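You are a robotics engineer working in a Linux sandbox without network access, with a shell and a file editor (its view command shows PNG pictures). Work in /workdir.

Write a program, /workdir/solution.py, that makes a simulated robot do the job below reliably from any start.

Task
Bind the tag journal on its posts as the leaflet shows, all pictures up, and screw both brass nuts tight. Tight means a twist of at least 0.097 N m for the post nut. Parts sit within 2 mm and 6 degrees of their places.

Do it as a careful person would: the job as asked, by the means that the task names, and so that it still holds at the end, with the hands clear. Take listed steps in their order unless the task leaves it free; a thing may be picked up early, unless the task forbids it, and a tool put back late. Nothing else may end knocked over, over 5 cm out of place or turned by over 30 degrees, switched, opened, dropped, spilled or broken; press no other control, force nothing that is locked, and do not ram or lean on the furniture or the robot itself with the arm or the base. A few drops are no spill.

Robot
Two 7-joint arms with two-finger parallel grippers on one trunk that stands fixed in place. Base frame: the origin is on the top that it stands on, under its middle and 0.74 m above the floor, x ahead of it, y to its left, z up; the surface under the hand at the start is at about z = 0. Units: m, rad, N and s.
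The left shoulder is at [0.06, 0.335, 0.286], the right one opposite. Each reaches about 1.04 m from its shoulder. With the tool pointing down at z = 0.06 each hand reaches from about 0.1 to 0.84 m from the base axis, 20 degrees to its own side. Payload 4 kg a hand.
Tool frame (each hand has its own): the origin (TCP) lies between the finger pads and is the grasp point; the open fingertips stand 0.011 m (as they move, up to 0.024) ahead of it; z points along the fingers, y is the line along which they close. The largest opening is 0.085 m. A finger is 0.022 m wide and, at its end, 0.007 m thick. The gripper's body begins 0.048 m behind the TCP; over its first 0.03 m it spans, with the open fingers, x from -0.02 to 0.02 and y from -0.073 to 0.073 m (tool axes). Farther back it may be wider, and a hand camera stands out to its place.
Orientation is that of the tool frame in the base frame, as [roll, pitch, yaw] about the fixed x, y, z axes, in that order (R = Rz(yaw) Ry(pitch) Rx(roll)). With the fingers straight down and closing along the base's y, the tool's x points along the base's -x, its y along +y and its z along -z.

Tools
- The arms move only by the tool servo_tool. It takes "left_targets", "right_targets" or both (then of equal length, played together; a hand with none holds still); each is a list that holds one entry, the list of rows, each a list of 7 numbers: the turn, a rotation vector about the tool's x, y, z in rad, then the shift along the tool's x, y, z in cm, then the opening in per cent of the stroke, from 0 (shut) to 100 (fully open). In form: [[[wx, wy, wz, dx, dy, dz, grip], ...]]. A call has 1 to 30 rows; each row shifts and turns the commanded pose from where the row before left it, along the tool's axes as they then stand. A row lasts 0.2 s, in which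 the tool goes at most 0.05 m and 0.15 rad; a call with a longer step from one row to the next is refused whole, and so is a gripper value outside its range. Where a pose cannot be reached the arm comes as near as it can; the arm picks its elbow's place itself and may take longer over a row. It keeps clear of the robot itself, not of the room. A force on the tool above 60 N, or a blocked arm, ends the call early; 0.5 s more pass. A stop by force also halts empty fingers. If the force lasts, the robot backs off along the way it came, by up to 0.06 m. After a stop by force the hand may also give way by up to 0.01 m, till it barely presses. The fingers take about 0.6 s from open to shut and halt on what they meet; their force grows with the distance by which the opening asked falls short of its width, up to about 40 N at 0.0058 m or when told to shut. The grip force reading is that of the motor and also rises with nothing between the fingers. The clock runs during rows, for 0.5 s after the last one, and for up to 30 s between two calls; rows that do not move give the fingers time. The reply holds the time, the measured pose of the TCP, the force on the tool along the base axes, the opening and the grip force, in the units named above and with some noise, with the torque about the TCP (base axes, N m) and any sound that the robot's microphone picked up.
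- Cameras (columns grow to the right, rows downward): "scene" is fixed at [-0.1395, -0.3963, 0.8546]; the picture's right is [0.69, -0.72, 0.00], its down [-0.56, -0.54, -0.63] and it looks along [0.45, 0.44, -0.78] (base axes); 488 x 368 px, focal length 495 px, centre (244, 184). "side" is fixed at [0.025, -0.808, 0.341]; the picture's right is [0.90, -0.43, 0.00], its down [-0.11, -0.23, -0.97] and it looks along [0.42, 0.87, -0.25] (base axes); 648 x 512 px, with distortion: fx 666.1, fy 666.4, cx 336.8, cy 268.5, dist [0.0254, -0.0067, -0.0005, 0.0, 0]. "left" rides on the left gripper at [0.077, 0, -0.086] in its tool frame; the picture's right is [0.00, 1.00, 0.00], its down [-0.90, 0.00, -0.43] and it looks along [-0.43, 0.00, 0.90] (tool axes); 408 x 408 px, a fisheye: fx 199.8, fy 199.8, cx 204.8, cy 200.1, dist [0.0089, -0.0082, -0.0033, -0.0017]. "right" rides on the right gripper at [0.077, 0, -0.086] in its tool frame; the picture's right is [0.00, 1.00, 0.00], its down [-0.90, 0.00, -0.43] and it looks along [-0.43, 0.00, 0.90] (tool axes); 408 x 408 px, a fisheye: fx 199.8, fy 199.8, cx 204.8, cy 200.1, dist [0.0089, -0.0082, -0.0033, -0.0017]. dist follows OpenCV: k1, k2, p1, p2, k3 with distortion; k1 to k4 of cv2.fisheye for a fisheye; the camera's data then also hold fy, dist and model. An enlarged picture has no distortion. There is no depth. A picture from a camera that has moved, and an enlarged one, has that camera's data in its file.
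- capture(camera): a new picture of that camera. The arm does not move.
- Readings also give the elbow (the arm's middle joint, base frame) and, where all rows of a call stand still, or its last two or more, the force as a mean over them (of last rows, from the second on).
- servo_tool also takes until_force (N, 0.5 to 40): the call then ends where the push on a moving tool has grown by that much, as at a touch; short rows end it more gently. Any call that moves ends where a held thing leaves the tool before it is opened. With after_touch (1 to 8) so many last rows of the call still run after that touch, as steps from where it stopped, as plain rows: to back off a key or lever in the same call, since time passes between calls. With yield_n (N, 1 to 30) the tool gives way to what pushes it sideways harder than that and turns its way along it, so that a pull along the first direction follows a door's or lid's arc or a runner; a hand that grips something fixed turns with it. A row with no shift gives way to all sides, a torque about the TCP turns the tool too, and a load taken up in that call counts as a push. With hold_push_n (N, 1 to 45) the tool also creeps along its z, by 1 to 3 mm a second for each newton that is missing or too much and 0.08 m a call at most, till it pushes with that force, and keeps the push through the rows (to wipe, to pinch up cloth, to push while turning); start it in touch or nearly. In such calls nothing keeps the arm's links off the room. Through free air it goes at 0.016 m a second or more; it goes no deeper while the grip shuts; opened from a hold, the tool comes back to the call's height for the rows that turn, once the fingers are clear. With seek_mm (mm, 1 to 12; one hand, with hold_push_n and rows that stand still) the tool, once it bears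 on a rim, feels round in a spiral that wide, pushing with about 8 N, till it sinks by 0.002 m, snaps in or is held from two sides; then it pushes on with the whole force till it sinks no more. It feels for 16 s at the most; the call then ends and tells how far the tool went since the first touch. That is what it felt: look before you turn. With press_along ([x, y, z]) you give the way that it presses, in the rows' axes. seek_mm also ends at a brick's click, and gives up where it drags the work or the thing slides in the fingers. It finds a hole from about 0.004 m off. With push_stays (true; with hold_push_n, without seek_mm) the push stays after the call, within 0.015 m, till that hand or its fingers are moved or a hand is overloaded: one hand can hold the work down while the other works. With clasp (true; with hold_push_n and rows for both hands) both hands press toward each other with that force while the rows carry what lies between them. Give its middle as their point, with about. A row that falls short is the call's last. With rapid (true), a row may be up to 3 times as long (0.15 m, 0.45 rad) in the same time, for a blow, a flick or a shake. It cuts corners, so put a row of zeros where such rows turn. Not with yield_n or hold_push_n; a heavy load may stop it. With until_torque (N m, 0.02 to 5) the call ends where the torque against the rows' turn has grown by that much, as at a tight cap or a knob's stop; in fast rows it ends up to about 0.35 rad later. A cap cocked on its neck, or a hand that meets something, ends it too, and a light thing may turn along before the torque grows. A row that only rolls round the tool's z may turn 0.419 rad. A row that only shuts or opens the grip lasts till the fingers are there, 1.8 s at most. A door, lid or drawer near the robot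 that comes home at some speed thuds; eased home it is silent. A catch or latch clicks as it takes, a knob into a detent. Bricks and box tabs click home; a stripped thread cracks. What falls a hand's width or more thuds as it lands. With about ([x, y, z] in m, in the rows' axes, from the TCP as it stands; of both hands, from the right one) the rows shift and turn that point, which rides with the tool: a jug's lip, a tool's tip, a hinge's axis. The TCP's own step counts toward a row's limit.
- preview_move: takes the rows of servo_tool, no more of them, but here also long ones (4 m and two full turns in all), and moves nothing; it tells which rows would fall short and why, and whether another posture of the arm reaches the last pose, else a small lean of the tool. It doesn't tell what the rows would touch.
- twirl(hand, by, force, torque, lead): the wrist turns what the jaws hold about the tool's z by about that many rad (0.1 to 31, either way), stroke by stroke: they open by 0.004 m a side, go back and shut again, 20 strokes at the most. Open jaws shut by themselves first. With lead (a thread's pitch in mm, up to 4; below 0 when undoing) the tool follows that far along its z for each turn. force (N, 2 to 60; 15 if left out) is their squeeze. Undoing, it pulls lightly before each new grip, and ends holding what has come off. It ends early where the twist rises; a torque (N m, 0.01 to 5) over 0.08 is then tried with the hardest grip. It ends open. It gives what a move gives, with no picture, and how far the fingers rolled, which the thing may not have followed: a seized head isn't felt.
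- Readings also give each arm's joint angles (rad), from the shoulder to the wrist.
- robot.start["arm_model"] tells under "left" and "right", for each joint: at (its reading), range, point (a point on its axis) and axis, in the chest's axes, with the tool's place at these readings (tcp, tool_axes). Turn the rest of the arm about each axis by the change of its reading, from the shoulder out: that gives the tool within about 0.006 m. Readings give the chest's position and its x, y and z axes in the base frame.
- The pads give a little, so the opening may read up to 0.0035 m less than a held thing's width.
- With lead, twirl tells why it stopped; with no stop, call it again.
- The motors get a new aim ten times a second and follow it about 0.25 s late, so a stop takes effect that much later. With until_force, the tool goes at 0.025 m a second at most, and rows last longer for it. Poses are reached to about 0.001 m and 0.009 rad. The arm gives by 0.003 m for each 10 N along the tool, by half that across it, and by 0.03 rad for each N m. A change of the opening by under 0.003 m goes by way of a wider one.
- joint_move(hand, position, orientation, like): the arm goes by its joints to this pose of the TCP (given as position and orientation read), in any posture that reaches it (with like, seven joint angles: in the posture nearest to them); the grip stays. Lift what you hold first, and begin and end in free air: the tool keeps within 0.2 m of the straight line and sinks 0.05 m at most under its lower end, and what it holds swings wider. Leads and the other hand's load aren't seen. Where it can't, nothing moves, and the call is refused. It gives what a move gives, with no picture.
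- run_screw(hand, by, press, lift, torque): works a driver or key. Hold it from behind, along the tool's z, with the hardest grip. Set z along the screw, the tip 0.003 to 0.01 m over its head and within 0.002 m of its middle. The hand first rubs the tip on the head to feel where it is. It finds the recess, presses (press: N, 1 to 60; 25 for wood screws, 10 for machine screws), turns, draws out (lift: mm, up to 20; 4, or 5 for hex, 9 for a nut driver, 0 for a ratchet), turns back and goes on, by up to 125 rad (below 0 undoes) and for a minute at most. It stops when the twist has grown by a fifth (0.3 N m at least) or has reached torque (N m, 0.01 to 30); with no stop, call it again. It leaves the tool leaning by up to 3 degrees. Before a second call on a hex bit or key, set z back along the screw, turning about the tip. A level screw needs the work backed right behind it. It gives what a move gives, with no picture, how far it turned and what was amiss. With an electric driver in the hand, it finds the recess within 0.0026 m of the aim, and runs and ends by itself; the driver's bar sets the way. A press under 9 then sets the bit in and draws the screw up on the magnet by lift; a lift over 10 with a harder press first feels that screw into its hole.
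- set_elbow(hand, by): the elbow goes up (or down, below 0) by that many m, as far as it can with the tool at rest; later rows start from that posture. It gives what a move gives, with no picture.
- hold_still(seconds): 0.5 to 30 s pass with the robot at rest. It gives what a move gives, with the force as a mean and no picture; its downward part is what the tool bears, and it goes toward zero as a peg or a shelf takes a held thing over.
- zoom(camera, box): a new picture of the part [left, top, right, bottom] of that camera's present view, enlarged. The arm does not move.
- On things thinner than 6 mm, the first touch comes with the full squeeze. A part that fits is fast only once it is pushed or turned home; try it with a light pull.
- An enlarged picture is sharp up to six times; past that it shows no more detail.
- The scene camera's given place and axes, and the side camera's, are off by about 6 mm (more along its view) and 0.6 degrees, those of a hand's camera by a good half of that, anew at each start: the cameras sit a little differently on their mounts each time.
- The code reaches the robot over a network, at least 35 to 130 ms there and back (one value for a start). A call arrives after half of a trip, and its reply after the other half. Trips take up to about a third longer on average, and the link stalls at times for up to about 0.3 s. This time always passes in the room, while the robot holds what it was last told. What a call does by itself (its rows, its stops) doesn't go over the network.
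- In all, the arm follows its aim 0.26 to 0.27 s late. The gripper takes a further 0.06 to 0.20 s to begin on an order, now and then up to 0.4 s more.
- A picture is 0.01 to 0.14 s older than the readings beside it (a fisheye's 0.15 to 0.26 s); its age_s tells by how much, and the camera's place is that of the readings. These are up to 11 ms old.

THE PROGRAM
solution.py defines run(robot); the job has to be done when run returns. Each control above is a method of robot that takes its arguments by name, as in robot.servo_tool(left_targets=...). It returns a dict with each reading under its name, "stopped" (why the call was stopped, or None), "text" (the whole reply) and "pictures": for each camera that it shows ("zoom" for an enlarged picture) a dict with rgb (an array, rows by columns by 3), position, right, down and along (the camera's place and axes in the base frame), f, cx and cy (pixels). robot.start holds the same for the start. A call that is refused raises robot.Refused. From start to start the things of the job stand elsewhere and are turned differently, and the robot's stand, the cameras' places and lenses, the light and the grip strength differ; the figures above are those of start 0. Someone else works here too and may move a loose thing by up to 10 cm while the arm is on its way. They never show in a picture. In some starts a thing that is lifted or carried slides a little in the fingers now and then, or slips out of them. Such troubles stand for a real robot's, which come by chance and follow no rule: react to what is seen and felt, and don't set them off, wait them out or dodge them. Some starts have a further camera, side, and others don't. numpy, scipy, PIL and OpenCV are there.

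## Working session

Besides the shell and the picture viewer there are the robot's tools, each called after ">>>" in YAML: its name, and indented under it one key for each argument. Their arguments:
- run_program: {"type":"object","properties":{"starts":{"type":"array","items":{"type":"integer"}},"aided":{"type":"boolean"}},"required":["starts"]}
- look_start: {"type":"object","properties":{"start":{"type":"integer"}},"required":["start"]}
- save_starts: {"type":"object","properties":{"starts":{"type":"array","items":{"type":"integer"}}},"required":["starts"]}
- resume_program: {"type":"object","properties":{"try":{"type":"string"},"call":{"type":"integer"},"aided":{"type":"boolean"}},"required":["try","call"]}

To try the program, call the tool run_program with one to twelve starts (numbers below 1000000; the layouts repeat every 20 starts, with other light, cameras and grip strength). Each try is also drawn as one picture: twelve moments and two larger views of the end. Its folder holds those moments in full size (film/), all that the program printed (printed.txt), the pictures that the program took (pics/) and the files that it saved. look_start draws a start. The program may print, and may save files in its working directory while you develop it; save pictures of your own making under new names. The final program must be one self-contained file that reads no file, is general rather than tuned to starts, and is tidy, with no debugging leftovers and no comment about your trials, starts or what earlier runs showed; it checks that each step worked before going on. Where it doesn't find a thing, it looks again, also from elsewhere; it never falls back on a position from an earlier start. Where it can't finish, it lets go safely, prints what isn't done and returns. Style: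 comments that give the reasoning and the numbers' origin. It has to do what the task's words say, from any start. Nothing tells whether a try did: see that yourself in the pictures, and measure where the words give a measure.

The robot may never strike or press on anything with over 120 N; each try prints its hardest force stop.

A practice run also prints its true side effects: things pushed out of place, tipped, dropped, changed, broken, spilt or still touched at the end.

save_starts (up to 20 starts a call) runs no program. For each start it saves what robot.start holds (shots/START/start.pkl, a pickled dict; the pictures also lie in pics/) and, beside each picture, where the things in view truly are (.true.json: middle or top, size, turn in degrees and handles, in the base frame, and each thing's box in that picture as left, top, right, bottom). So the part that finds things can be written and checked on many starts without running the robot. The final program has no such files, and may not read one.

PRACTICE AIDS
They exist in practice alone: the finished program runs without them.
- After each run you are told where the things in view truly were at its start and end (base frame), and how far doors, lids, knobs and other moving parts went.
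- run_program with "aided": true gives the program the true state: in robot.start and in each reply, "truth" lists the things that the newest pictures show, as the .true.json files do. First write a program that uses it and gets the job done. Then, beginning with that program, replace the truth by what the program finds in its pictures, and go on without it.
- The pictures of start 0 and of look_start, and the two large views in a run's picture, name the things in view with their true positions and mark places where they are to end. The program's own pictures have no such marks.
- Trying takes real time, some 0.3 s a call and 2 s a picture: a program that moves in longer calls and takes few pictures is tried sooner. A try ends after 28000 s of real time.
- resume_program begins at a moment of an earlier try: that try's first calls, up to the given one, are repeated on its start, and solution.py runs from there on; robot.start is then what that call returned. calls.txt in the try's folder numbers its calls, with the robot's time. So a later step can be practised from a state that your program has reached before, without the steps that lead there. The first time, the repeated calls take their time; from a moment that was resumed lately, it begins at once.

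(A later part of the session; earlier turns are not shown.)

>>> run_program:
  starts: [114,88,110,111,112,113,115,116,117,118,119,120]

```text
start 114: the program ran to its end; ended at 2258 s after 869 calls; force stops 0; side effects: none; picture: runs/036_start114/film.png
truly, at the start (base frame, m): page block middle [0.27, 0.363, 0.019], turned -92.0 degrees; spacer strip middle [0.27, 0.032, 0.018], turned -90.0 degrees; page block middle [0.398, 0.503, 0.019], turned -92.0 degrees; spacer strip middle [0.27, -0.014, 0.018], turned -90.0 degrees; page block middle [0.274, 0.507, 0.019], turned -92.0 degrees; spacer strip middle [0.27, -0.06, 0.018], turned -90.0 degrees; page block middle [0.394, 0.359, 0.019], turned -92.0 degrees; spacer strip middle [0.27, -0.106, 0.018], turned -90.0 degrees; front cover middle [0.392, -0.015, 0.018], turned -90.0 degrees; leather strip middle [0.27, -0.152, 0.018], turned -90.0 degrees; post nut middle [0.215, -0.131, 0.015], turned 84.0 degrees; post nut middle [0.17, -0.184, 0.007], turned -22.0 degrees; spacer board middle [0.33, -0.06, 0.008], turned -90.0 degrees; back cover middle [0.295, 0.195, 0.048], turned -90.0 degrees; leaflet middle [0.592, 0.174, 0.133], turned -93.0 degrees; page board middle [0.334, 0.433, 0.008], turned -92.0 degrees
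truly, at the end (base frame, m): page block middle [0.28, 0.296, 0.026], turned -180.0 degrees; spacer strip middle [0.329, 0.297, 0.027], turned -180.0 degrees; page block middle [0.28, 0.3, 0.032], turned 180.0 degrees; spacer strip middle [0.329, 0.3, 0.033], turned 180.0 degrees; page block middle [0.28, 0.302, 0.039], turned 180.0 degrees; spacer strip middle [0.33, 0.305, 0.046], turned 180.0 degrees; page block middle [0.28, 0.304, 0.045], turned 180.0 degrees; spacer strip middle [0.33, 0.302, 0.04], turned 180.0 degrees; front cover middle [0.284, 0.306, 0.05], turned 180.0 degrees; leather strip middle [0.33, 0.307, 0.051], turned -180.0 degrees; post nut middle [0.314, 0.233, 0.033], turned 163.0 degrees; post nut middle [0.33, 0.293, 0.066], turned 60.0 degrees; page board middle [0.334, 0.434, 0.008], turned -92.0 degrees; back cover middle [0.283, 0.302, 0.04], turned -180.0 degrees; fabric ink pot middle [0.65, -0.565, 0.028], turned -100.0 degrees; binding jig middle [0.293, 0.193, 0.014], turned -93.0 degrees
Trouble (screw on the first nut): the fingers missed
Trouble (screw on the first nut): a post has no nut
Trouble (screw on the first nut): the left arm fell short of its goal
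Trouble (screw on the first nut): a post has no nut
Trouble (screw on the first nut): a post has no nut
Trouble (screw on the first nut): a post has no nut
Trouble (screw on the first nut): a post has no nut
Trouble (screw on the first nut): a post has no nut
Not done: screw on the first nut; screw on the second nut; tighten the first nut again

start 88: the program ran to its end; ended at 1755 s after 673 calls; force stops 0; side effects: none; picture: runs/036_start88/film.png
truly, at the start (base frame, m): page block middle [0.266, 0.175, 0.019], turned -89.0 degrees; spacer strip middle [0.27, -0.168, 0.018], turned -90.0 degrees; page block middle [0.389, 0.32, 0.019], turned -89.0 degrees; spacer strip middle [0.27, -0.214, 0.018], turned -90.0 degrees; page block middle [0.265, 0.319, 0.019], turned -89.0 degrees; spacer strip middle [0.27, -0.26, 0.018], turned -90.0 degrees; page block middle [0.39, 0.176, 0.019], turned -89.0 degrees; spacer strip middle [0.27, -0.306, 0.018], turned -90.0 degrees; front cover middle [0.392, -0.215, 0.018], turned -90.0 degrees; leather strip middle [0.27, -0.352, 0.018], turned -90.0 degrees; post nut middle [0.49, -0.392, 0.007], turned 138.0 degrees; post nut middle [0.318, -0.469, 0.01], turned -34.0 degrees; leaflet middle [0.594, 0.054, 0.133], turned -89.0 degrees; page board middle [0.327, 0.248, 0.008], turned -89.0 degrees; back cover middle [0.295, -0.005, 0.048], turned -90.0 degrees; binding jig middle [0.295, -0.005, 0.014], turned -90.0 degrees
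truly, at the end (base frame, m): page block middle [0.296, -0.009, 0.032], turned -90.0 degrees; spacer strip middle [0.296, 0.041, 0.035], turned -90.0 degrees; page block middle [0.387, 0.318, 0.019], turned -89.0 degrees; spacer strip middle [0.27, -0.214, 0.018], turned -90.0 degrees; page block middle [0.265, 0.319, 0.019], turned -89.0 degrees; spacer strip middle [0.27, -0.26, 0.018], turned -90.0 degrees; page block middle [0.39, 0.176, 0.019], turned -89.0 degrees; spacer strip middle [0.27, -0.306, 0.018], turned -90.0 degrees; front cover middle [0.392, -0.215, 0.018], turned -90.0 degrees; leather strip middle [0.27, -0.352, 0.018], turned -90.0 degrees; post nut middle [0.49, -0.392, 0.007], turned 138.0 degrees; post nut middle [0.318, -0.469, 0.01], turned -34.0 degrees; spacer board middle [0.33, -0.26, 0.008], turned -90.0 degrees; page board middle [0.327, 0.248, 0.008], turned -89.0 degrees
Trouble (step 4, the yellow page block): the yellow page block did not go on the posts
Trouble (step 4, the yellow page block): the yellow page block did not go on the posts
Trouble (step 4, the yellow page block): the jig is not where it was
Trouble (step 4, the yellow page block): the jig is not where it was
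Trouble (step 4, the yellow page block): the yellow page block did not go on the posts
Trouble (step 4, the yellow page block): the yellow page block did not go on the posts
Trouble (step 4, the yellow page block): the yellow page block did not go on the posts
Trouble (step 4, the yellow page block): the yellow page block did not go on the posts
Not done: step 4, the yellow page block; step 5, the spacer strip; step 6, the blue page block; step 7, the spacer strip; step 8, the orange page block; step 9,

start 110: the program ran to its end; ended at 1434 s after 459 calls; force stops 0; side effects: none; picture: runs/036_start110/film.png
truly, at the start (base frame, m): page block middle [0.217, 0.247, 0.019], turned -85.0 degrees; spacer strip middle [0.22, -0.118, 0.018], turned -90.0 degrees; page block middle [0.329, 0.401, 0.019], turned -85.0 degrees; spacer strip middle [0.22, -0.164, 0.018], turned -90.0 degrees; page block middle [0.205, 0.391, 0.019], turned -85.0 degrees; spacer strip middle [0.22, -0.21, 0.018], turned -90.0 degrees; page block middle [0.341, 0.258, 0.019], turned -85.0 degrees; spacer strip middle [0.22, -0.256, 0.018], turned -90.0 degrees; front cover middle [0.342, -0.165, 0.018], turned -90.0 degrees; leather strip middle [0.22, -0.302, 0.018], turned -90.0 degrees; post nut middle [0.123, -0.222, 0.007], turned 148.0 degrees; post nut middle [0.204, -0.065, 0.007], turned -18.0 degrees; leaflet middle [0.548, 0.003, 0.133], turned -92.0 degrees; page board middle [0.273, 0.325, 0.008], turned -85.0 degrees; back cover middle [0.245, 0.045, 0.048], turned -90.0 degrees; binding jig middle [0.245, 0.045, 0.014], turned -90.0 degrees
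truly, at the end (base frame, m): page block middle [0.25, 0.042, 0.032], turned -89.0 degrees; spacer strip middle [0.249, 0.092, 0.034], turned -89.0 degrees; page block middle [0.25, 0.043, 0.039], turned -89.0 degrees; spacer strip middle [0.249, 0.092, 0.041], turned -89.0 degrees; page block middle [0.25, 0.043, 0.046], turned -89.0 degrees; spacer strip middle [0.249, 0.092, 0.048], turned -89.0 degrees; page block middle [0.25, 0.043, 0.053], turned -89.0 degrees; spacer strip middle [0.249, 0.092, 0.055], turned -89.0 degrees; front cover middle [0.25, 0.046, 0.058], turned -90.0 degrees; leather strip middle [0.25, 0.092, 0.061], turned -90.0 degrees; post nut middle [0.268, 0.092, 0.069], turned -175.0 degrees; post nut middle [0.231, 0.092, 0.069], turned 107.0 degrees; page board middle [0.273, 0.325, 0.008], turned -85.0 degrees; spacer board middle [0.28, -0.21, 0.008], turned -90.0 degrees; fabric ink pot middle [0.6, -0.715, 0.028], turned -100.0 degrees
The journal is bound and both nuts are tight.

start 111: the program ran to its end; ended at 1355 s after 459 calls; force stops 0; side effects: none; picture: runs/036_start111/film.png
truly, at the start (base frame, m): page block middle [0.218, 0.327, 0.019], turned -90.0 degrees; spacer strip middle [0.22, -0.018, 0.018], turned -90.0 degrees; page block middle [0.342, 0.471, 0.019], turned -90.0 degrees; spacer strip middle [0.22, -0.064, 0.018], turned -90.0 degrees; page block middle [0.218, 0.471, 0.019], turned -90.0 degrees; spacer strip middle [0.22, -0.11, 0.018], turned -90.0 degrees; page block middle [0.342, 0.327, 0.019], turned -90.0 degrees; spacer strip middle [0.22, -0.156, 0.018], turned -90.0 degrees; front cover middle [0.342, -0.065, 0.018], turned -90.0 degrees; leather strip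 middle [0.22, -0.202, 0.018], turned -90.0 degrees; post nut middle [0.437, -0.123, 0.007], turned -101.0 degrees; post nut middle [0.507, -0.208, 0.007], turned -18.0 degrees; leaflet middle [0.547, 0.131, 0.133], turned -86.0 degrees; page board middle [0.28, 0.4, 0.008], turned -90.0 degrees; back cover middle [0.245, 0.145, 0.048], turned -90.0 degrees; binding jig middle [0.245, 0.145, 0.014], turned -90.0 degrees
truly, at the end (base frame, m): page block middle [0.247, 0.142, 0.032], turned -87.0 degrees; spacer strip middle [0.244, 0.192, 0.055], turned -88.0 degrees; page block middle [0.246, 0.142, 0.039], turned -88.0 degrees; spacer strip middle [0.244, 0.192, 0.041], turned -88.0 degrees; page block middle [0.245, 0.142, 0.046], turned -88.0 degrees; spacer strip middle [0.244, 0.192, 0.048], turned -89.0 degrees; page block middle [0.246, 0.142, 0.053], turned -88.0 degrees; spacer strip middle [0.244, 0.192, 0.034], turned -88.0 degrees; front cover middle [0.245, 0.146, 0.058], turned -88.0 degrees; leather strip middle [0.244, 0.192, 0.061], turned -88.0 degrees; post nut middle [0.262, 0.192, 0.069], turned -19.0 degrees; post nut middle [0.225, 0.191, 0.069], turned 104.0 degrees; page board middle [0.28, 0.4, 0.008], turned -90.0 degrees; fabric ink pot middle [0.6, -0.615, 0.028], turned -100.0 degrees
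Trouble (step 4, the yellow page block): the left arm stopped: stopped in row 9 (left hand): the held thing left the tool; the commanded pose is now the measure
The journal is bound and both nuts are tight.

start 112: the program ran to its end; ended at 1335 s after 442 calls; force stops 0; side effects: none; picture: runs/036_start112/film.png
truly, at the start (base frame, m): page block middle [0.268, 0.227, 0.019], turned -91.0 degrees; spacer strip middle [0.27, -0.118, 0.018], turned -90.0 degrees; page block middle [0.395, 0.368, 0.019], turned -91.0 degrees; spacer strip middle [0.27, -0.164, 0.018], turned -90.0 degrees; page block middle [0.271, 0.371, 0.019], turned -91.0 degrees; spacer strip middle [0.27, -0.21, 0.018], turned -90.0 degrees; page block middle [0.392, 0.224, 0.019], turned -91.0 degrees; spacer strip middle [0.27, -0.256, 0.018], turned -90.0 degrees; front cover middle [0.392, -0.165, 0.018], turned -90.0 degrees; leather strip middle [0.27, -0.302, 0.018], turned -90.0 degrees; post nut middle [0.452, -0.004, 0.007], turned 170.0 degrees; post nut middle [0.458, -0.102, 0.015], turned 162.0 degrees; leaflet middle [0.596, 0.01, 0.133], turned -92.0 degrees; back cover middle [0.295, 0.045, 0.048], turned -90.0 degrees; page board middle [0.331, 0.298, 0.008], turned -91.0 degrees; binding jig middle [0.295, 0.045, 0.014], turned -90.0 degrees
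truly, at the end (base frame, m): page block middle [0.294, 0.04, 0.032], turned -92.0 degrees; spacer strip middle [0.296, 0.09, 0.034], turned -92.0 degrees; page block middle [0.293, 0.041, 0.039], turned -93.0 degrees; spacer strip middle [0.296, 0.09, 0.041], turned -93.0 degrees; page block middle [0.294, 0.041, 0.046], turned -92.0 degrees; spacer strip middle [0.296, 0.09, 0.048], turned -92.0 degrees; page block middle [0.294, 0.04, 0.053], turned -91.0 degrees; spacer strip middle [0.296, 0.09, 0.055], turned -92.0 degrees; front cover middle [0.295, 0.044, 0.058], turned -91.0 degrees; leather strip middle [0.296, 0.09, 0.061], turned -91.0 degrees; post nut middle [0.277, 0.091, 0.069], turned -54.0 degrees; post nut middle [0.314, 0.089, 0.069], turned -109.0 degrees; page board middle [0.331, 0.298, 0.008], turned -91.0 degrees; spacer board middle [0.33, -0.21, 0.008], turned -90.0 degrees
The journal is bound and both nuts are tight.

start 113: the program ran to its end; ended at 1355 s after 442 calls; force stops 0; side effects: none; picture: runs/036_start113/film.png
truly, at the start (base frame, m): page block middle [0.269, 0.263, 0.019], turned -91.0 degrees; spacer strip middle [0.27, -0.068, 0.018], turned -90.0 degrees; page block middle [0.395, 0.405, 0.019], turned -91.0 degrees; spacer strip middle [0.27, -0.114, 0.018], turned -90.0 degrees; page block middle [0.271, 0.407, 0.019], turned -91.0 degrees; spacer strip middle [0.27, -0.16, 0.018], turned -90.0 degrees; page block middle [0.393, 0.261, 0.019], turned -91.0 degrees; spacer strip middle [0.27, -0.206, 0.018], turned -90.0 degrees; front cover middle [0.392, -0.115, 0.018], turned -90.0 degrees; leather strip middle [0.27, -0.252, 0.018], turned -90.0 degrees; post nut middle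 [0.388, 0.03, 0.007], turned 77.0 degrees; post nut middle [0.205, -0.248, 0.015], turned -110.0 degrees; spacer board middle [0.33, -0.16, 0.008], turned -90.0 degrees; leaflet middle [0.595, 0.078, 0.133], turned -85.0 degrees; back cover middle [0.295, 0.095, 0.048], turned -90.0 degrees; page board middle [0.332, 0.334, 0.008], turned -91.0 degrees
truly, at the end (base frame, m): page block middle [0.294, 0.09, 0.032], turned -92.0 degrees; spacer strip middle [0.296, 0.14, 0.034], turned -92.0 degrees; page block middle [0.294, 0.09, 0.039], turned -93.0 degrees; spacer strip middle [0.296, 0.14, 0.041], turned -92.0 degrees; page block middle [0.294, 0.09, 0.046], turned -92.0 degrees; spacer strip middle [0.296, 0.14, 0.048], turned -93.0 degrees; page block middle [0.294, 0.09, 0.053], turned -92.0 degrees; spacer strip middle [0.296, 0.14, 0.055], turned -92.0 degrees; front cover middle [0.295, 0.094, 0.058], turned -91.0 degrees; leather strip middle [0.296, 0.14, 0.061], turned -92.0 degrees; post nut middle [0.315, 0.139, 0.069], turned 58.0 degrees; post nut middle [0.278, 0.14, 0.069], turned 16.0 degrees; page board middle [0.332, 0.334, 0.008], turned -91.0 degrees
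The journal is bound and both nuts are tight.

start 115: the program ran to its end; ended at 1539 s after 508 calls; force stops 0; side effects: none; picture: runs/036_start115/film.png
truly, at the start (base frame, m): page block middle [0.274, 0.265, 0.019], turned -88.0 degrees; spacer strip middle [0.27, -0.068, 0.018], turned -90.0 degrees; page block middle [0.392, 0.414, 0.019], turned -88.0 degrees; spacer strip middle [0.27, -0.114, 0.018], turned -90.0 degrees; page block middle [0.269, 0.409, 0.019], turned -88.0 degrees; spacer strip middle [0.27, -0.16, 0.018], turned -90.0 degrees; page block middle [0.398, 0.27, 0.019], turned -88.0 degrees; spacer strip middle [0.27, -0.206, 0.018], turned -90.0 degrees; front cover middle [0.392, -0.115, 0.018], turned -90.0 degrees; leather strip middle [0.27, -0.252, 0.018], turned -90.0 degrees; post nut middle [0.157, -0.345, 0.01], turned 176.0 degrees; post nut middle [0.449, -0.041, 0.015], turned -85.0 degrees; leaflet middle [0.592, 0.02, 0.133], turned -92.0 degrees; spacer board middle [0.33, -0.16, 0.008], turned -90.0 degrees; page board middle [0.333, 0.34, 0.008], turned -88.0 degrees; back cover middle [0.295, 0.095, 0.048], turned -90.0 degrees
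truly, at the end (base frame, m): page block middle [0.298, 0.096, 0.032], turned -87.0 degrees; spacer strip middle [0.296, 0.145, 0.034], turned -87.0 degrees; page block middle [0.299, 0.095, 0.039], turned -87.0 degrees; spacer strip middle [0.296, 0.144, 0.041], turned -87.0 degrees; page block middle [0.298, 0.095, 0.046], turned -87.0 degrees; spacer strip middle [0.296, 0.145, 0.048], turned -87.0 degrees; page block middle [0.298, 0.096, 0.053], turned -87.0 degrees; spacer strip middle [0.296, 0.145, 0.055], turned -88.0 degrees; front cover middle [0.298, 0.099, 0.058], turned -87.0 degrees; leather strip middle [0.296, 0.145, 0.061], turned -88.0 degrees; post nut middle [0.314, 0.146, 0.069], turned -172.0 degrees; post nut middle [0.277, 0.144, 0.069], turned 50.0 degrees; page board middle [0.333, 0.34, 0.008], turned -88.0 degrees
The journal is bound and both nuts are tight.

start 116: the program ran to its end; ended at 1347 s after 467 calls; force stops 0; side effects: none; picture: runs/036_start116/film.png
truly, at the start (base frame, m): page block middle [0.261, 0.348, 0.019], turned -93.0 degrees; spacer strip middle [0.269, -0.01, 0.018], turned -89.0 degrees; page block middle [0.393, 0.484, 0.019], turned -93.0 degrees; spacer strip middle [0.269, -0.056, 0.018], turned -89.0 degrees; page block middle [0.27, 0.491, 0.019], turned -93.0 degrees; spacer strip middle [0.27, -0.102, 0.018], turned -89.0 degrees; page block middle [0.385, 0.34, 0.019], turned -93.0 degrees; spacer strip middle [0.271, -0.148, 0.018], turned -89.0 degrees; front cover middle [0.391, -0.055, 0.018], turned -89.0 degrees; leather strip middle [0.272, -0.194, 0.018], turned -89.0 degrees; post nut middle [0.198, 0.172, 0.007], turned 172.0 degrees; post nut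 middle [0.329, -0.057, 0.015], turned 55.0 degrees; page board middle [0.327, 0.416, 0.008], turned -93.0 degrees; back cover middle [0.295, 0.145, 0.048], turned -90.0 degrees; binding jig middle [0.295, 0.145, 0.014], turned -90.0 degrees; spacer board middle [0.33, -0.101, 0.008], turned -89.0 degrees
truly, at the end (base frame, m): page block middle [0.296, 0.141, 0.032], turned -88.0 degrees; spacer strip middle [0.295, 0.19, 0.048], turned -89.0 degrees; page block middle [0.295, 0.141, 0.039], turned -89.0 degrees; spacer strip middle [0.295, 0.19, 0.034], turned -89.0 degrees; page block middle [0.295, 0.141, 0.046], turned -89.0 degrees; spacer strip middle [0.295, 0.19, 0.055], turned -90.0 degrees; page block middle [0.295, 0.141, 0.053], turned -89.0 degrees; spacer strip middle [0.295, 0.19, 0.041], turned -89.0 degrees; front cover middle [0.296, 0.144, 0.058], turned -89.0 degrees; leather strip middle [0.295, 0.19, 0.061], turned -90.0 degrees; post nut middle [0.276, 0.19, 0.069], turned -25.0 degrees; post nut middle [0.313, 0.19, 0.069], turned 155.0 degrees; page board middle [0.327, 0.416, 0.008], turned -93.0 degrees; fabric ink pot middle [0.65, -0.615, 0.028], turned -100.0 degrees
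Trouble (step 6, the blue page block): the left arm stopped: stopped in row 11 (left hand): the held thing left the tool; the commanded pose is now the measured
The journal is bound and both nuts are tight.

start 117: the program ran to its end; ended at 1340 s after 443 calls; force stops 0; side effects: none; picture: runs/036_start117/film.png
truly, at the start (base frame, m): page block middle [0.272, 0.168, 0.019], turned -86.0 degrees; spacer strip middle [0.27, -0.168, 0.018], turned -90.0 degrees; page block middle [0.387, 0.319, 0.019], turned -86.0 degrees; spacer strip middle [0.27, -0.214, 0.018], turned -90.0 degrees; page block middle [0.263, 0.311, 0.019], turned -86.0 degrees; spacer strip middle [0.27, -0.26, 0.018], turned -90.0 degrees; page block middle [0.396, 0.175, 0.019], turned -86.0 degrees; spacer strip middle [0.27, -0.306, 0.018], turned -90.0 degrees; front cover middle [0.392, -0.215, 0.018], turned -90.0 degrees; leather strip middle [0.27, -0.352, 0.018], turned -90.0 degrees; post nut middle [0.499, -0.27, 0.007], turned 109.0 degrees; post nut middle [0.453, 0.032, 0.007], turned -119.0 degrees; spacer board middle [0.33, -0.26, 0.008], turned -90.0 degrees; leaflet middle [0.613, 0.017, 0.133], turned -90.0 degrees; back cover middle [0.295, -0.005, 0.048], turned -90.0 degrees; page board middle [0.329, 0.244, 0.008], turned -86.0 degrees
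truly, at the end (base frame, m): page block middle [0.301, -0.01, 0.032], turned -87.0 degrees; spacer strip middle [0.298, 0.039, 0.034], turned -87.0 degrees; page block middle [0.301, -0.01, 0.039], turned -87.0 degrees; spacer strip middle [0.298, 0.039, 0.041], turned -87.0 degrees; page block middle [0.3, -0.01, 0.046], turned -87.0 degrees; spacer strip middle [0.298, 0.039, 0.048], turned -87.0 degrees; page block middle [0.299, -0.01, 0.053], turned -89.0 degrees; spacer strip middle [0.297, 0.039, 0.055], turned -88.0 degrees; front cover middle [0.299, -0.007, 0.058], turned -88.0 degrees; leather strip middle [0.298, 0.039, 0.061], turned -88.0 degrees; post nut middle [0.279, 0.038, 0.069], turned -120.0 degrees; post nut middle [0.316, 0.04, 0.069], turned -56.0 degrees; spacer board middle [0.33, -0.26, 0.008], turned -90.0 degrees; page board middle [0.329, 0.244, 0.008], turned -86.0 degrees
The journal is bound and both nuts are tight.

start 118: the program ran to its end; ended at 1394 s after 465 calls; force stops 0; side effects: none; picture: runs/036_start118/film.png
truly, at the start (base frame, m): page block middle [0.268, 0.277, 0.019], turned -90.0 degrees; spacer strip middle [0.27, -0.068, 0.018], turned -90.0 degrees; page block middle [0.392, 0.421, 0.019], turned -90.0 degrees; spacer strip middle [0.27, -0.114, 0.018], turned -90.0 degrees; page block middle [0.268, 0.421, 0.019], turned -90.0 degrees; spacer strip middle [0.27, -0.16, 0.018], turned -90.0 degrees; page block middle [0.392, 0.277, 0.019], turned -90.0 degrees; spacer strip middle [0.27, -0.206, 0.018], turned -90.0 degrees; front cover middle [0.392, -0.115, 0.018], turned -90.0 degrees; leather strip middle [0.27, -0.252, 0.018], turned -90.0 degrees; post nut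 middle [0.305, -0.015, 0.007], turned -59.0 degrees; post nut middle [0.143, -0.062, 0.007], turned -48.0 degrees; leaflet middle [0.605, -0.012, 0.133], turned -87.0 degrees; page board middle [0.33, 0.35, 0.008], turned -90.0 degrees; spacer board middle [0.33, -0.16, 0.008], turned -90.0 degrees; back cover middle [0.295, 0.095, 0.048], turned -90.0 degrees
truly, at the end (base frame, m): page block middle [0.293, 0.09, 0.032], turned -93.0 degrees; spacer strip middle [0.295, 0.139, 0.034], turned -93.0 degrees; page block middle [0.292, 0.09, 0.039], turned -93.0 degrees; spacer strip middle [0.295, 0.139, 0.041], turned -93.0 degrees; page block middle [0.293, 0.09, 0.046], turned -93.0 degrees; spacer strip middle [0.295, 0.139, 0.048], turned -93.0 degrees; page block middle [0.293, 0.09, 0.053], turned -93.0 degrees; spacer strip middle [0.295, 0.139, 0.055], turned -92.0 degrees; front cover middle [0.293, 0.093, 0.058], turned -93.0 degrees; leather strip middle [0.296, 0.139, 0.061], turned -93.0 degrees; post nut middle [0.314, 0.138, 0.069], turned 68.0 degrees; post nut middle [0.277, 0.14, 0.069], turned 141.0 degrees; page board middle [0.33, 0.35, 0.008], turned -90.0 degrees
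Trouble (screw on the first nut): the controller broke the call off; the robot may have moved
The journal is bound and both nuts are tight.

start 119: the program ran to its end; ended at 2443 s after 953 calls; force stops 0; side effects: none; picture: runs/036_start119/film.png
truly, at the start (base frame, m): page block middle [0.218, 0.359, 0.019], turned -91.0 degrees; spacer strip middle [0.22, 0.032, 0.018], turned -90.0 degrees; page block middle [0.345, 0.502, 0.019], turned -91.0 degrees; spacer strip middle [0.22, -0.014, 0.018], turned -90.0 degrees; page block middle [0.221, 0.503, 0.019], turned -91.0 degrees; spacer strip middle [0.22, -0.06, 0.018], turned -90.0 degrees; page block middle [0.342, 0.358, 0.019], turned -91.0 degrees; spacer strip middle [0.22, -0.106, 0.018], turned -90.0 degrees; front cover middle [0.342, -0.015, 0.018], turned -90.0 degrees; leather strip middle [0.22, -0.152, 0.018], turned -90.0 degrees; post nut middle [0.272, -0.08, 0.015], turned 159.0 degrees; post nut middle [0.207, -0.28, 0.01], turned 3.0 degrees; back cover middle [0.245, 0.195, 0.048], turned -90.0 degrees; binding jig middle [0.245, 0.195, 0.014], turned -90.0 degrees; spacer board middle [0.28, -0.06, 0.008], turned -90.0 degrees; leaflet middle [0.553, 0.276, 0.133], turned -88.0 degrees
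truly, at the end (base frame, m): page block middle [0.242, 0.183, 0.034], turned -92.0 degrees; spacer strip middle [0.244, 0.232, 0.035], turned -92.0 degrees; page block middle [0.242, 0.183, 0.041], turned -92.0 degrees; spacer strip middle [0.244, 0.233, 0.055], turned -91.0 degrees; page block middle [0.242, 0.183, 0.048], turned -92.0 degrees; spacer strip middle [0.244, 0.233, 0.049], turned -91.0 degrees; page block middle [0.243, 0.184, 0.055], turned -91.0 degrees; spacer strip middle [0.244, 0.233, 0.042], turned -92.0 degrees; front cover middle [0.243, 0.187, 0.06], turned -91.0 degrees; leather strip middle [0.244, 0.233, 0.061], turned 89.0 degrees; post nut middle [0.263, 0.233, 0.07], turned -67.0 degrees; post nut middle [0.258, -0.054, 0.015], turned 68.0 degrees; spacer board middle [0.28, -0.06, 0.008], turned -90.0 degrees; back cover middle [0.243, 0.187, 0.049], turned -91.0 degrees; binding jig middle [0.243, 0.2, 0.014], turned -91.0 degrees; page board middle [0.281, 0.431, 0.008], turned -91.0 degrees
Trouble (step 6, the blue page block): the right arm stopped: stopped in row 8 (right hand): the held thing left the tool; the commanded pose is now the measure
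Trouble (step 11, the leather strip): the right arm stopped: stopped in row 3 (right hand): the held thing left the tool; the commanded pose is now the measured
Trouble (step 11, the leather strip): the right arm stopped: stopped in row 24 (right hand): the held thing left the tool; the commanded pose is now the measure
Trouble (screw on the first nut): the fingers missed
Trouble (screw on the second nut): the jig is not where it was
Trouble (screw on the second nut): the jig is not where it was
Trouble (screw on the second nut): the jig is not where it was
Trouble (screw on the second nut): the jig is not where it was
Trouble (screw on the second nut): the jig is not where it was
Trouble (screw on the second nut): the jig is not where it was
Trouble (screw on the second nut): the right arm stopped: stopped in row 20 (right hand): the held thing left the tool; the commanded pose is now the measured o
Trouble (screw on the second nut): the jig is not where it was
The hands could not be taken clear: the right arm stopped: stopped in row 10 (right hand): the held thing left the tool; the commanded pose is now the measured 
Not done: screw on the second nut; tighten the first nut again

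start 120: the program ran to its end; ended at 1361 s after 445 calls; force stops 0; side effects: none; picture: runs/036_start120/film.png
truly, at the start (base frame, m): page block middle [0.268, 0.195, 0.019], turned -89.0 degrees; spacer strip middle [0.268, -0.15, 0.018], turned -90.0 degrees; page block middle [0.388, 0.342, 0.019], turned -89.0 degrees; spacer strip middle [0.268, -0.196, 0.018], turned -90.0 degrees; page block middle [0.264, 0.338, 0.019], turned -89.0 degrees; spacer strip middle [0.268, -0.242, 0.018], turned -90.0 degrees; page block middle [0.392, 0.198, 0.019], turned -89.0 degrees; spacer strip middle [0.267, -0.288, 0.018], turned -90.0 degrees; front cover middle [0.39, -0.197, 0.018], turned -90.0 degrees; leather strip middle [0.267, -0.334, 0.018], turned -90.0 degrees; post nut middle [0.104, -0.124, 0.007], turned -103.0 degrees; post nut middle [0.211, -0.244, 0.015], turned 148.0 degrees; spacer board middle [0.328, -0.242, 0.008], turned -90.0 degrees; leaflet middle [0.599, 0.039, 0.133], turned -91.0 degrees; page board middle [0.328, 0.269, 0.008], turned -89.0 degrees; back cover middle [0.295, -0.005, 0.048], turned -90.0 degrees
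truly, at the end (base frame, m): page block middle [0.296, -0.007, 0.032], turned -91.0 degrees; spacer strip middle [0.297, 0.043, 0.034], turned -91.0 degrees; page block middle [0.298, -0.007, 0.039], turned -89.0 degrees; spacer strip middle [0.297, 0.043, 0.041], turned -90.0 degrees; page block middle [0.297, -0.006, 0.046], turned -90.0 degrees; spacer strip middle [0.297, 0.043, 0.048], turned -90.0 degrees; page block middle [0.297, -0.007, 0.053], turned -90.0 degrees; spacer strip middle [0.297, 0.043, 0.055], turned -90.0 degrees; front cover middle [0.297, -0.003, 0.058], turned -90.0 degrees; leather strip middle [0.297, 0.043, 0.061], turned -91.0 degrees; post nut middle [0.316, 0.043, 0.069], turned 27.0 degrees; post nut middle [0.279, 0.043, 0.069], turned -79.0 degrees; page board middle [0.328, 0.269, 0.008], turned -89.0 degrees; spacer board middle [0.328, -0.242, 0.008], turned -90.0 degrees
The journal is bound and both nuts are tight.
```

```bash
cd /workdir/runs; grep -h "diff" 036*/debug.txt | head -8; echo; awk '/^survey/{n++} n>=2' 036_start114/debug.txt | head -42 | cut -c1-200
```

```text
  diff left [ 0.4  -0.03  0.45] [0.15 0.16 0.2 ] [0.46 0.41 0.63]
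  diff right [-0.57  0.12 -0.46] [0.13 0.14 0.15] [0.28 0.36 0.39]
  diff left [ 0.62 -0.39  0.56] [0.16 0.14 0.17] [0.34 0.33 0.52]
  diff right [-0.57  0.19 -0.65] [0.14 0.11 0.19] [0.41 0.32 0.51]
  diff left [-0.44 -0.24  0.48] [0.14 0.17 0.13] [0.47 0.47 0.46]
  diff right [ 0.51  0.19 -0.61] [0.14 0.17 0.16] [0.34 0.38 0.52]
  diff left [-0.41  0.22  0.35] [0.14 0.16 0.17] [0.42 0.41 0.49]
  diff right [ 0.3  -0.09 -0.54] [0.17 0.14 0.16] [0.35 0.31 0.39]

survey () leaflet [491.7, 180.1, -0.0] rpy [0.0, 0.0, -2.7]
    right [] stop=None at [379.0, -479.3, 342.3] aim-err [-1.0, 0.7, 2.3] goal [380.0, -480.0, 340.0] F [-0.16 -0.06 -0.25] gap 0.0852
  nut#107 left guess [181.1, -187.3, 19.0] -> ([169.8, -184.1, 7.0], 2, [0.0, 0.0, 1.0]) [0.9] [1, 1]
  work place left (0, np.float64(0.0), np.float64(-0.62), np.float64(0.62)) (array([ 0.35  , -0.11  ,  0.0074]), np.float64(-1.570796326794897)) 1.6
    left [('until_force', 5)] stop=None at [168.5, -184.0, 41.0] aim-err [-1.3, 0.1, -0.6] goal [169.8, -184.1, 41.6] F [ 0.5 -0.2 -1.3] gap 0.0264
    left [('until_force', 3)] stop=None at [167.5, -183.9, 29.8] aim-err [-2.3, 0.2, 0.7] goal [169.8, -184.1, 29.1] F [0.4 0.2 0.3] gap 0.0264
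    left [] stop=None at [167.5, -183.7, 30.6] aim-err [-2.3, 0.4, 1.0] goal [169.8, -184.1, 29.6] F [-0.2  1.   0.8] gap 0.0264
    left [] stop=None at [167.5, -183.7, 30.6] aim-err [-2.3, 0.4, 1.0] goal [169.8, -184.1, 29.6] F [ 0.1   0.1  -0.05] gap 0.0001
    gap asked 0.0000 got 0.0001 F [ 0.1   0.1  -0.05] at [167.5, -183.7, 30.6] aim-err [-2.3, 0.4, 1.0]
    left [] stop=None at [167.5, -183.7, 30.6] aim-err [-2.3, 0.4, 1.0] goal [169.8, -184.1, 29.6] F [ 0.09 -0.15  0.02] gap 0.027
    gap asked 0.0268 got 0.027 F [ 0.09 -0.15  0.02] at [167.5, -183.7, 30.6] aim-err [-2.3, 0.4, 1.0]
Trouble (screw on the first nut): the fingers missed
    left [] stop=None at [368.8, 369.3, 248.5] aim-err [-1.2, -0.7, -1.5] goal [370.0, 370.0, 250.0] F [-0.03  0.07  0.02] gap 0.0851
    right [] stop=None at [368.8, -212.4, 250.0] aim-err [-1.2, -2.4, 0.0] goal [370.0, -210.0, 250.0] F [ 0.05  0.02 -0.01] gap 0.0852
    right [] stop=None at [373.0, -398.0, 249.5] aim-err [3.0, 2.0, -0.5] goal [370.0, -400.0, 250.0] F [0.04 0.1  0.04] gap 0.0852
survey (1,) leaflet [491.7, 180.1, -0.0] rpy [0.0, 0.0, -2.7]
    right [] stop=None at [292.1, 212.2, 119.4] aim-err [-2.7, -2.7, 1.4] goal [294.8, 214.9, 118.0] F [ 0.16 -0.16 -0.06] gap 0.0852
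    right [] stop=None at [294.7, 217.1, 116.9] aim-err [-0.1, 2.2, -1.1] goal [294.8, 214.9, 118.0] F [0.3  0.13 0.  ] gap 0.0852
  postnut#121 q=0.26 [316.4, 236.6, 67.4] d [1.0, -0.5, 1.0]
  fit#123+1 right front  q=0.77 [295.6, 236.1, 60.2] rpy [-0.0, -0.0, -92.3] | d [-1.3, -0.1, -0.0] rpy [-0.0, -0.0, -0.2]
    left [] stop=None at [77.6, -137.5, 119.9] aim-err [0.8, 1.5, 1.9] goal [76.8, -139.0, 118.0] F [-0.16 -0.08  0.03] gap 0.0266
  nut#124 left guess [126.8, -139.0, 19.0] -> ([115.3, -136.6, 8.0], 2, [0.0, -0.0, 1.0]) [0.85] [1, 1]
  work place left (0, np.float64(0.0), np.float64(-0.62), np.float64(0.62)) (array([ 0.35  , -0.11  ,  0.0074]), np.float64(-1.570796326794897)) 1.6
    left [] stop=None at [116.0, -138.2, 116.2] aim-err [0.7, -1.6, -1.8] goal [115.3, -136.6, 118.0] F [-0.15  0.01 -0.2 ] gap 0.0266
    left [('until_force', 5)] stop=None at [115.2, -138.4, 42.9] aim-err [-0.1, -1.8, 0.3] goal [115.3, -136.6, 42.6] F [ 1.1  0.  -0.2] gap 0.0266
    left [('until_force', 3)] stop=None at [114.9, -136.4, 29.5] aim-err [-0.4, 0.2, -0.6] goal [115.3, -136.6, 30.1] F [ 0.2 -0.2  0.4] gap 0.0266
    gap asked 0.0000 got 0.0138 F [ 0.07 -0.04  0.24] at [114.6, -136.6, 30.3] aim-err [-0.7, 0.0, -0.3]
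    picked t=840.3 cost 0.00 [115.3, -136.6, 30.6] rpy [-180.0, 0.0, -90.0] grip force 39.3
    left [] stop=None at [347.7, -109.3, 119.4] aim-err [-2.3, 0.6, 1.4] goal [350.0, -109.9, 118.0] F [-0.2  -0.18 -0.3 ] gap 0.0138
    left [] stop=None at [352.0, -111.7, 117.0] aim-err [2.0, -1.8, -1.0] goal [350.0, -109.9, 118.0] F [ 0.15  0.09 -0.41] gap 0.0138
    left [('until_force', 5)] stop=None at [350.3, -109.9, 48.9] aim-err [0.3, 0.0, -0.8] goal [350.0, -109.9, 49.7] F [ 0.2 -0.3  0.8] gap 0.0138
    left [('until_force', 3)] stop=7 (left hand): TOUCH at [350.0, -109.6, 38.4] aim-err [-0.0, 0.3, 0.0] goal [350.0, -109.9, 17.7] F [0.9 0.1 1. ] gap 0.0138
    gap asked 0.0198 got 0.02 F [-0.08  0.12  0.04] at [350.0, -109.6, 38.3] aim-err [-0.0, 0.3, -0.1]
    left [('until_force', 2)] stop=6 (left hand): TOUCH at [349.2, -122.1, 34.1] aim-err [-0.5, -0.7, 0.0] goal [349.7, -121.4, 28.5] F [ 0.3  0.2 -0.3] gap 0.02
    gap asked 0.0000 got 0.0138 F [ 0.29  0.06 -0.12] at [348.5, -121.8, 35.9] aim-err [-1.0, -0.2, 0.9]
    left [('until_force', 2)] stop=13 (left hand): TOUCH at [349.8, -98.5, 35.1] aim-err [-0.0, -0.9, 0.0] goal [349.9, -97.6, 30.1] F [-0.5 -0.8  0.4] gap 0.0138
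    gap asked 0.0198 got 0.02 F [0.22 0.03 0.22] at [349.9, -98.6, 35.1] aim-err [0.1, -1.0, 0.0]
    left [('until_force', 2)] stop=6 (left hand): TOUCH at [349.9, -124.9, 33.8] aim-err [0.2, -0.9, 0.0] goal [349.7, -124.0, 27.5] F [0.2 0.5 1.4] gap 0.02
    gap asked 0.0000 got 0.0149 F [-0.02 -0.03  0.16] at [349.1, -123.9, 35.9] aim-err [-0.5, -0.1, 0.8]
    left [('until_force', 2)] stop=12 (left hand): TOUCH at [349.2, -101.3, 36.0] aim-err [-0.5, -1.5, -0.0] goal [349.7, -99.8, 29.8] F [-0.5  0.3  1.5] gap 0.0149
    gap asked 0.0249 got 0.0243 F [ 0.07  0.18 -0.05] at [349.1, -101.3, 35.9] aim-err [-0.6, -1.5, -0.1]
  nut#126 left guess [349.2, -114.8, 14.8] -> ([349.6, -114.1, 13.5], 0, [0.0, 0.0, 1.0]) [0.94] [0, 0]
```

```bash
cd /workdir/runs; grep -v "until_force', 5\|gap asked\|\[\] stop=None" 036_start88/debug.txt | sed -n '1,90p' | cut -c1-170
```

```text
calibrate right 7 0.96 [1.8, -0.7, 6.9, -2.8, -0.1, -7.2] [295.3, -50.8, 28.8] rpy [0.0, 0.0, 90.2]
calibrate left 7 0.99 [0.3, 3.8, -7.4, -3.4, 6.4, 5.7] [294.8, -51.0, 29.2] rpy [0.0, 0.0, 89.9]
survey () leaflet [496.1, 50.2, -0.0] rpy [0.0, -0.0, 1.2]
-- pink page block False 136.0
  fit#26+1 right pink p q=0.99 [266.0, 224.5, 19.6] rpy [-0.0, -0.0, -89.2] | d [2.3, -1.5, 0.6] rpy [-0.0, -0.0, 0.8]
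  fit#27+2 right pink p q=0.99 [266.0, 224.7, 19.7] rpy [0.1, 0.1, -89.2] | d [-0.2, 0.0, 0.1] rpy [0.1, 0.1, -0.0]
    right [('until_force', 3)] stop=None at [266.1, 219.6, 31.1] aim-err [0.0, -0.1, 0.6] goal [266.1, 219.7, 30.5] F [0.3 0.4 0.3] gap 0.0658
    picked t=166.6 cost 0.51 [266.0, 219.7, 33.4] rpy [179.9, -0.1, 90.8] grip force 38.5
  skew 0.4
  jig#29 score 0.70 d [-4.3, -0.3, 0.1] rpy [-0.0, -0.0, 0.1]
  fit#29+1 right pink p q=0.98 [295.1, 41.0, 83.1] rpy [0.4, -0.1, -89.0] | d [-0.2, 0.2, -0.2] rpy [0.4, -0.3, 0.1]
    right [('until_force', 3)] stop=12 (right hand): TOUCH at [294.4, 36.0, 77.9] aim-err [-0.5, 0.1, 0.0] goal [294.9, 35.9, 45.8] F [-0.3 -0.5  0.7] gap 0.054
    wiggle [0.0, -1.8, -0.0] [0.] -> [294.6, 36.0, 76.4] F [-0.5  0.5 -0.3]
    right [('until_force', 3)] stop=16 (right hand): TOUCH at [294.3, 36.2, 49.6] aim-err [-0.6, 0.3, 0.0] goal [294.9, 35.9, 45.8] F [0.  0.3 0.7] gap 0.054
  fit#30+1 right pink p q=0.94 [294.5, 41.6, 33.0] rpy [0.0, -0.0, -89.9] | d [-0.4, -0.5, 0.1] rpy [0.0, -0.0, -0.1]
  fit#31+1 right pink p q=0.94 [294.5, 41.5, 32.9] rpy [0.0, 0.0, -89.9] | d [-0.4, -0.5, 0.1] rpy [0.0, 0.0, -0.1]
-- spacer strip False 191.7
  fit#32+1 right spacer q=0.81 [269.9, -167.8, 18.5] rpy [-0.2, -0.0, 90.1] | d [0.1, 0.7, -0.5] rpy [-0.2, -0.0, 0.1]
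  fit#33+2 right spacer q=0.83 [270.0, -167.8, 18.4] rpy [0.3, 0.0, 90.2] | d [0.0, -0.1, -0.0] rpy [0.4, 0.0, 0.1]
    right [('until_force', 3)] stop=None at [269.5, -167.6, 36.1] aim-err [-0.6, 0.2, -0.9] goal [270.1, -167.8, 37.0] F [-0.3 -0.7 -1. ] gap 0.0255
    picked t=216.8 cost 0.18 [270.1, -167.8, 37.5] rpy [180.0, 0.3, 0.2] grip force 38.9
  skew -0.5
  jig#35 score 0.87 d [0.9, 4.2, 0.0] rpy [-0.0, 0.0, -0.1]
  fit#35+1 right spacer q=0.94 [294.9, 41.4, 83.6] rpy [-0.2, -0.0, 89.8] | d [-0.3, -0.5, 1.7] rpy [-0.1, 0.0, 0.2]
    right [('until_force', 3)] stop=12 (right hand): TOUCH at [293.5, 41.9, 80.1] aim-err [-0.7, 0.2, 0.0] goal [294.2, 41.7, 52.2] F [0.7 1.1 0.6] gap 0.014
    wiggle [0.0, 1.8, 0.0] [0.] -> [294.1, 41.6, 77.6] F [ 1.1 -0.6  0. ]
    right [('until_force', 3)] stop=13 (right hand): TOUCH at [294.1, 42.0, 57.0] aim-err [-0.1, 0.3, 0.0] goal [294.2, 41.7, 52.2] F [-0.2  0.4  0.2] gap 0.014
  fit#36+1 right spacer q=0.83 [294.2, 41.4, 35.3] rpy [-0.0, -0.0, -90.3] | d [0.1, -0.3, -0.6] rpy [-0.0, -0.0, -0.4]
  fit#37+1 right pink p q=0.79 [294.3, 46.3, 32.8] rpy [0.0, 0.0, -90.2] | d [-4.8, -0.2, -0.0] rpy [0.0, 0.0, -0.3]
-- yellow page block False 241.0
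  fit#38+1 left yellow q=0.96 [388.4, 370.0, 20.3] rpy [0.0, -0.1, -89.5] | d [1.2, 0.5, 1.3] rpy [0.0, -0.1, 0.5]
  fit#39+2 left yellow q=0.94 [388.1, 369.9, 20.3] rpy [0.2, -0.3, -89.5] | d [0.0, -0.2, 0.0] rpy [0.1, -0.3, -0.0]
    left [('until_force', 3)] stop=None at [388.8, 364.4, 30.7] aim-err [0.7, -0.6, -0.4] goal [388.1, 365.0, 31.1] F [0.9 0.2 0.9] gap 0.0663
    picked t=276.0 cost 0.43 [388.1, 365.0, 34.1] rpy [-179.8, -0.3, -89.5] grip force 38.6
  skew 0.3
  jig#41 score 0.77 d [7.8, 2.0, 0.0] rpy [0.0, -0.0, 0.6]
  fit#42+1 left yellow q=0.86 [295.0, 45.2, 82.5] rpy [-0.2, -0.4, -90.6] | d [-0.3, 0.1, 0.1] rpy [-0.2, -0.2, -0.5]
    left [('until_force', 3)] stop=7 (left hand): TOUCH at [294.9, 41.0, 87.0] aim-err [0.5, 0.2, 0.0] goal [294.4, 40.8, 52.8] F [-0.6  1.2  0.2] gap 0.0538
    wiggle [-0.0, -1.8, -0.0] [0.] -> [295.1, 40.3, 86.9] F [-0.8  0.3  5.5]
    left [('until_force', 3)] stop=1 (left hand): TOUCH at [295.0, 40.5, 87.0] aim-err [0.6, -0.3, 0.0] goal [294.4, 40.8, 52.8] F [ 0.1 -0.2  1.5] gap 0.0538
    wiggle [1.9, -0.7, -0.0] [0.012] -> [294.0, 40.5, 86.7] F [-0.7  0.5  4.9]
    left [('until_force', 3)] stop=1 (left hand): TOUCH at [293.9, 40.6, 86.8] aim-err [-0.5, -0.2, 0.0] goal [294.4, 40.8, 52.8] F [-0.1 -0.3  1.7] gap 0.0538
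    wiggle [1.6, 1.7, 0.0] [0.024] -> [294.5, 39.5, 86.8] F [-1.6 -1.3  6.2]
    left [('until_force', 3)] stop=2 (left hand): TOUCH at [294.4, 39.8, 86.9] aim-err [-0.0, -1.0, 0.0] goal [294.4, 40.8, 52.8] F [0.8 0.1 1.7] gap 0.0538
    wiggle [-1.1, 2.3, 0.0] [0.036] -> [295.5, 38.8, 86.8] F [-0.1 -2.1  4. ]
    left [('until_force', 3)] stop=2 (left hand): TOUCH at [295.3, 39.8, 87.0] aim-err [0.9, -1.0, 0.0] goal [294.4, 40.8, 52.8] F [-0.8  0.1  1.7] gap 0.0538
    wiggle [-2.8, -0.2, 0.0] [0.045] -> [295.6, 39.6, 86.9] F [ 0.9 -0.5  5.2]
    left [('until_force', 3)] stop=2 (left hand): TOUCH at [295.0, 40.0, 87.0] aim-err [0.6, -0.8, 0.0] goal [294.4, 40.8, 52.8] F [-0.4  0.1  0.4] gap 0.0538
    wiggle [-0.8, -2.9, 0.0] [0.045] -> [295.1, 39.5, 87.3] F [0.4 0.2 5.8]
    left [('until_force', 3)] stop=2 (left hand): TOUCH at [294.8, 39.8, 87.4] aim-err [0.4, -1.0, 0.0] goal [294.4, 40.8, 52.8] F [-0.8  0.8  1.4] gap 0.0538
    wiggle [2.4, -1.8, 0.0] [0.045] -> [294.2, 41.1, 86.8] F [-0.3  1.7  7.7]
    left [('until_force', 3)] stop=2 (left hand): TOUCH at [294.0, 41.2, 86.9] aim-err [-0.4, 0.4, 0.0] goal [294.4, 40.8, 52.8] F [-0.9 -0.1  1.4] gap 0.0538
    wiggle [2.6, 1.5, 0.0] [0.045] -> [294.1, 39.5, 86.8] F [-1.1 -1.5  5.8]
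    left [('until_force', 3)] stop=3 (left hand): TOUCH at [294.1, 40.0, 86.9] aim-err [-0.3, -0.8, 0.0] goal [294.4, 40.8, 52.8] F [-1.  -0.2  0.2] gap 0.0538
  fit#43+1 left yellow q=0.83 [295.0, 45.4, 82.5] rpy [0.1, 0.2, -90.0] | d [0.0, -0.0, 0.1] rpy [-0.1, 0.1, 0.1]
    left [('until_force', 3)] stop=7 (left hand): TOUCH at [294.4, 40.5, 86.9] aim-err [0.1, -0.2, 0.0] goal [294.3, 40.7, 52.8] F [-0.1  0.2 -0.1] gap 0.0538
    wiggle [-0.0, -1.8, -0.0] [0.] -> [294.9, 39.7, 86.7] F [ 0.1 -0.6  4.5]
    left [('until_force', 3)] stop=2 (left hand): TOUCH at [294.8, 40.2, 86.8] aim-err [0.5, -0.5, 0.0] goal [294.3, 40.7, 52.8] F [-0.9  0.3  1.8] gap 0.0538
    wiggle [1.9, -0.7, -0.0] [0.012] -> [293.9, 40.1, 86.9] F [-1.8  0.6  6.5]
    left [('until_force', 3)] stop=2 (left hand): TOUCH at [293.6, 40.4, 87.0] aim-err [-0.7, -0.3, 0.0] goal [294.3, 40.7, 52.8] F [0.  0.6 1.7] gap 0.0538
    wiggle [1.6, 1.7, 0.0] [0.024] -> [294.3, 39.6, 86.8] F [-1.7 -0.7  5.5]
    left [('until_force', 3)] stop=2 (left hand): TOUCH at [294.2, 39.9, 86.9] aim-err [-0.1, -0.8, 0.0] goal [294.3, 40.7, 52.8] F [-0.3  0.7  0.3] gap 0.0538
    wiggle [-1.1, 2.3, 0.0] [0.036] -> [295.1, 39.5, 86.8] F [-0.4 -0.2  7.4]
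    left [('until_force', 3)] stop=3 (left hand): TOUCH at [294.9, 39.9, 86.9] aim-err [0.6, -0.8, 0.0] goal [294.3, 40.7, 52.8] F [-0.9  0.9  2.2] gap 0.0538
    wiggle [-2.8, -0.2, 0.0] [0.045] -> [296.2, 40.0, 86.8] F [1.2 1.2 4.5]
    left [('until_force', 3)] stop=2 (left hand): TOUCH at [295.6, 40.1, 86.9] aim-err [1.3, -0.6, 0.0] goal [294.3, 40.7, 52.8] F [-0.5  0.6  0.5] gap 0.0538
    wiggle [-0.8, -2.9, 0.0] [0.045] -> [295.3, 41.1, 86.8] F [1.5 2.1 6.5]
    left [('until_force', 3)] stop=2 (left hand): TOUCH at [295.1, 40.6, 86.9] aim-err [0.8, -0.1, 0.0] goal [294.3, 40.7, 52.8] F [0.3 0.4 0.9] gap 0.0538
    wiggle [2.4, -1.8, 0.0] [0.045] -> [293.5, 40.8, 86.8] F [-1.8  1.2  6.9]
    left [('until_force', 3)] stop=2 (left hand): TOUCH at [293.3, 41.1, 86.9] aim-err [-1.0, 0.4, 0.0] goal [294.3, 40.7, 52.8] F [-0.9  1.2  2. ] gap 0.0538
    wiggle [2.6, 1.5, 0.0] [0.045] -> [294.1, 39.4, 86.8] F [-1.3 -0.8  4.6]
    left [('until_force', 3)] stop=2 (left hand): TOUCH at [294.5, 40.0, 86.9] aim-err [0.2, -0.7, 0.0] goal [294.3, 40.7, 52.8] F [-0.6  0.4  1.3] gap 0.0538
Trouble (step 4, the yellow page block): the yellow page block did not go on the posts
    left [('until_force', 3)] stop=8 (left hand): TOUCH at [388.9, 365.5, 34.0] aim-err [0.7, 0.5, 0.0] goal [388.1, 365.0, 14.1] F [-0.1  0.5  0.1] gap 0.0538
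survey (1,) leaflet [496.1, 50.2, -0.0] rpy [0.0, -0.0, 1.2]
-- yellow page block True 452.7
  fit#56 yellow page block NO COLOUR at [294.3, 46.3, 39.8] rpy [0.0, 0.0, -90.2]
  fit#57+1 right pink p q=0.80 [294.2, 45.5, 32.8] rpy [0.0, -0.0, -89.6] | d [0.8, -0.1, -0.0] rpy [0.0, -0.0, 0.6]
  fit#58+1 left yellow q=0.96 [387.7, 370.3, 20.2] rpy [0.1, -0.0, -89.2] | d [0.4, -0.9, 1.2] rpy [0.1, -0.0, 0.8]
  fit#59+2 left yellow q=0.94 [387.7, 370.5, 20.2] rpy [0.1, 0.0, -89.2] | d [-0.2, 0.0, 0.0] rpy [0.0, 0.0, 0.0]
    left [('until_force', 3)] stop=None at [387.9, 366.0, 31.0] aim-err [0.2, 0.5, -0.0] goal [387.7, 365.5, 31.0] F [-0.6  0.1 -0.7] gap 0.0666
    picked t=499.0 cost 0.43 [387.7, 365.5, 33.9] rpy [-179.9, 0.0, -89.2] grip force 38.6
  skew -1.4
  jig#61 score 0.78 d [6.9, 1.7, 0.0] rpy [0.0, -0.0, 0.0]
  fit#62+1 left yellow q=0.85 [294.5, 44.6, 82.6] rpy [-0.2, -0.3, -92.1] | d [1.0, 0.1, -0.1] rpy [-0.0, -0.4, -0.8]
    left [('until_force', 3)] stop=7 (left hand): TOUCH at [294.4, 40.8, 87.3] aim-err [0.3, -0.5, 0.0] goal [294.1, 41.3, 53.0] F [-0.1 -0.8 -0.5] gap 0.0541
    wiggle [-0.0, -1.8, -0.0] [0.] -> [294.2, 41.5, 87.0] F [-0.9  0.5  3.7]
    left [('until_force', 3)] stop=2 (left hand): TOUCH at [294.1, 41.6, 87.1] aim-err [0.0, 0.3, 0.0] goal [294.1, 41.3, 53.0] F [-0.7  0.5  0.5] gap 0.0541
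    wiggle [1.9, -0.8, -0.0] [0.012] -> [294.1, 41.5, 87.0] F [0.3 0.5 6.3]
    left [('until_force', 3)] stop=3 (left hand): TOUCH at [293.8, 41.8, 87.1] aim-err [-0.3, 0.5, 0.0] goal [294.1, 41.3, 53.0] F [0.6 0.3 0.8] gap 0.0541
```

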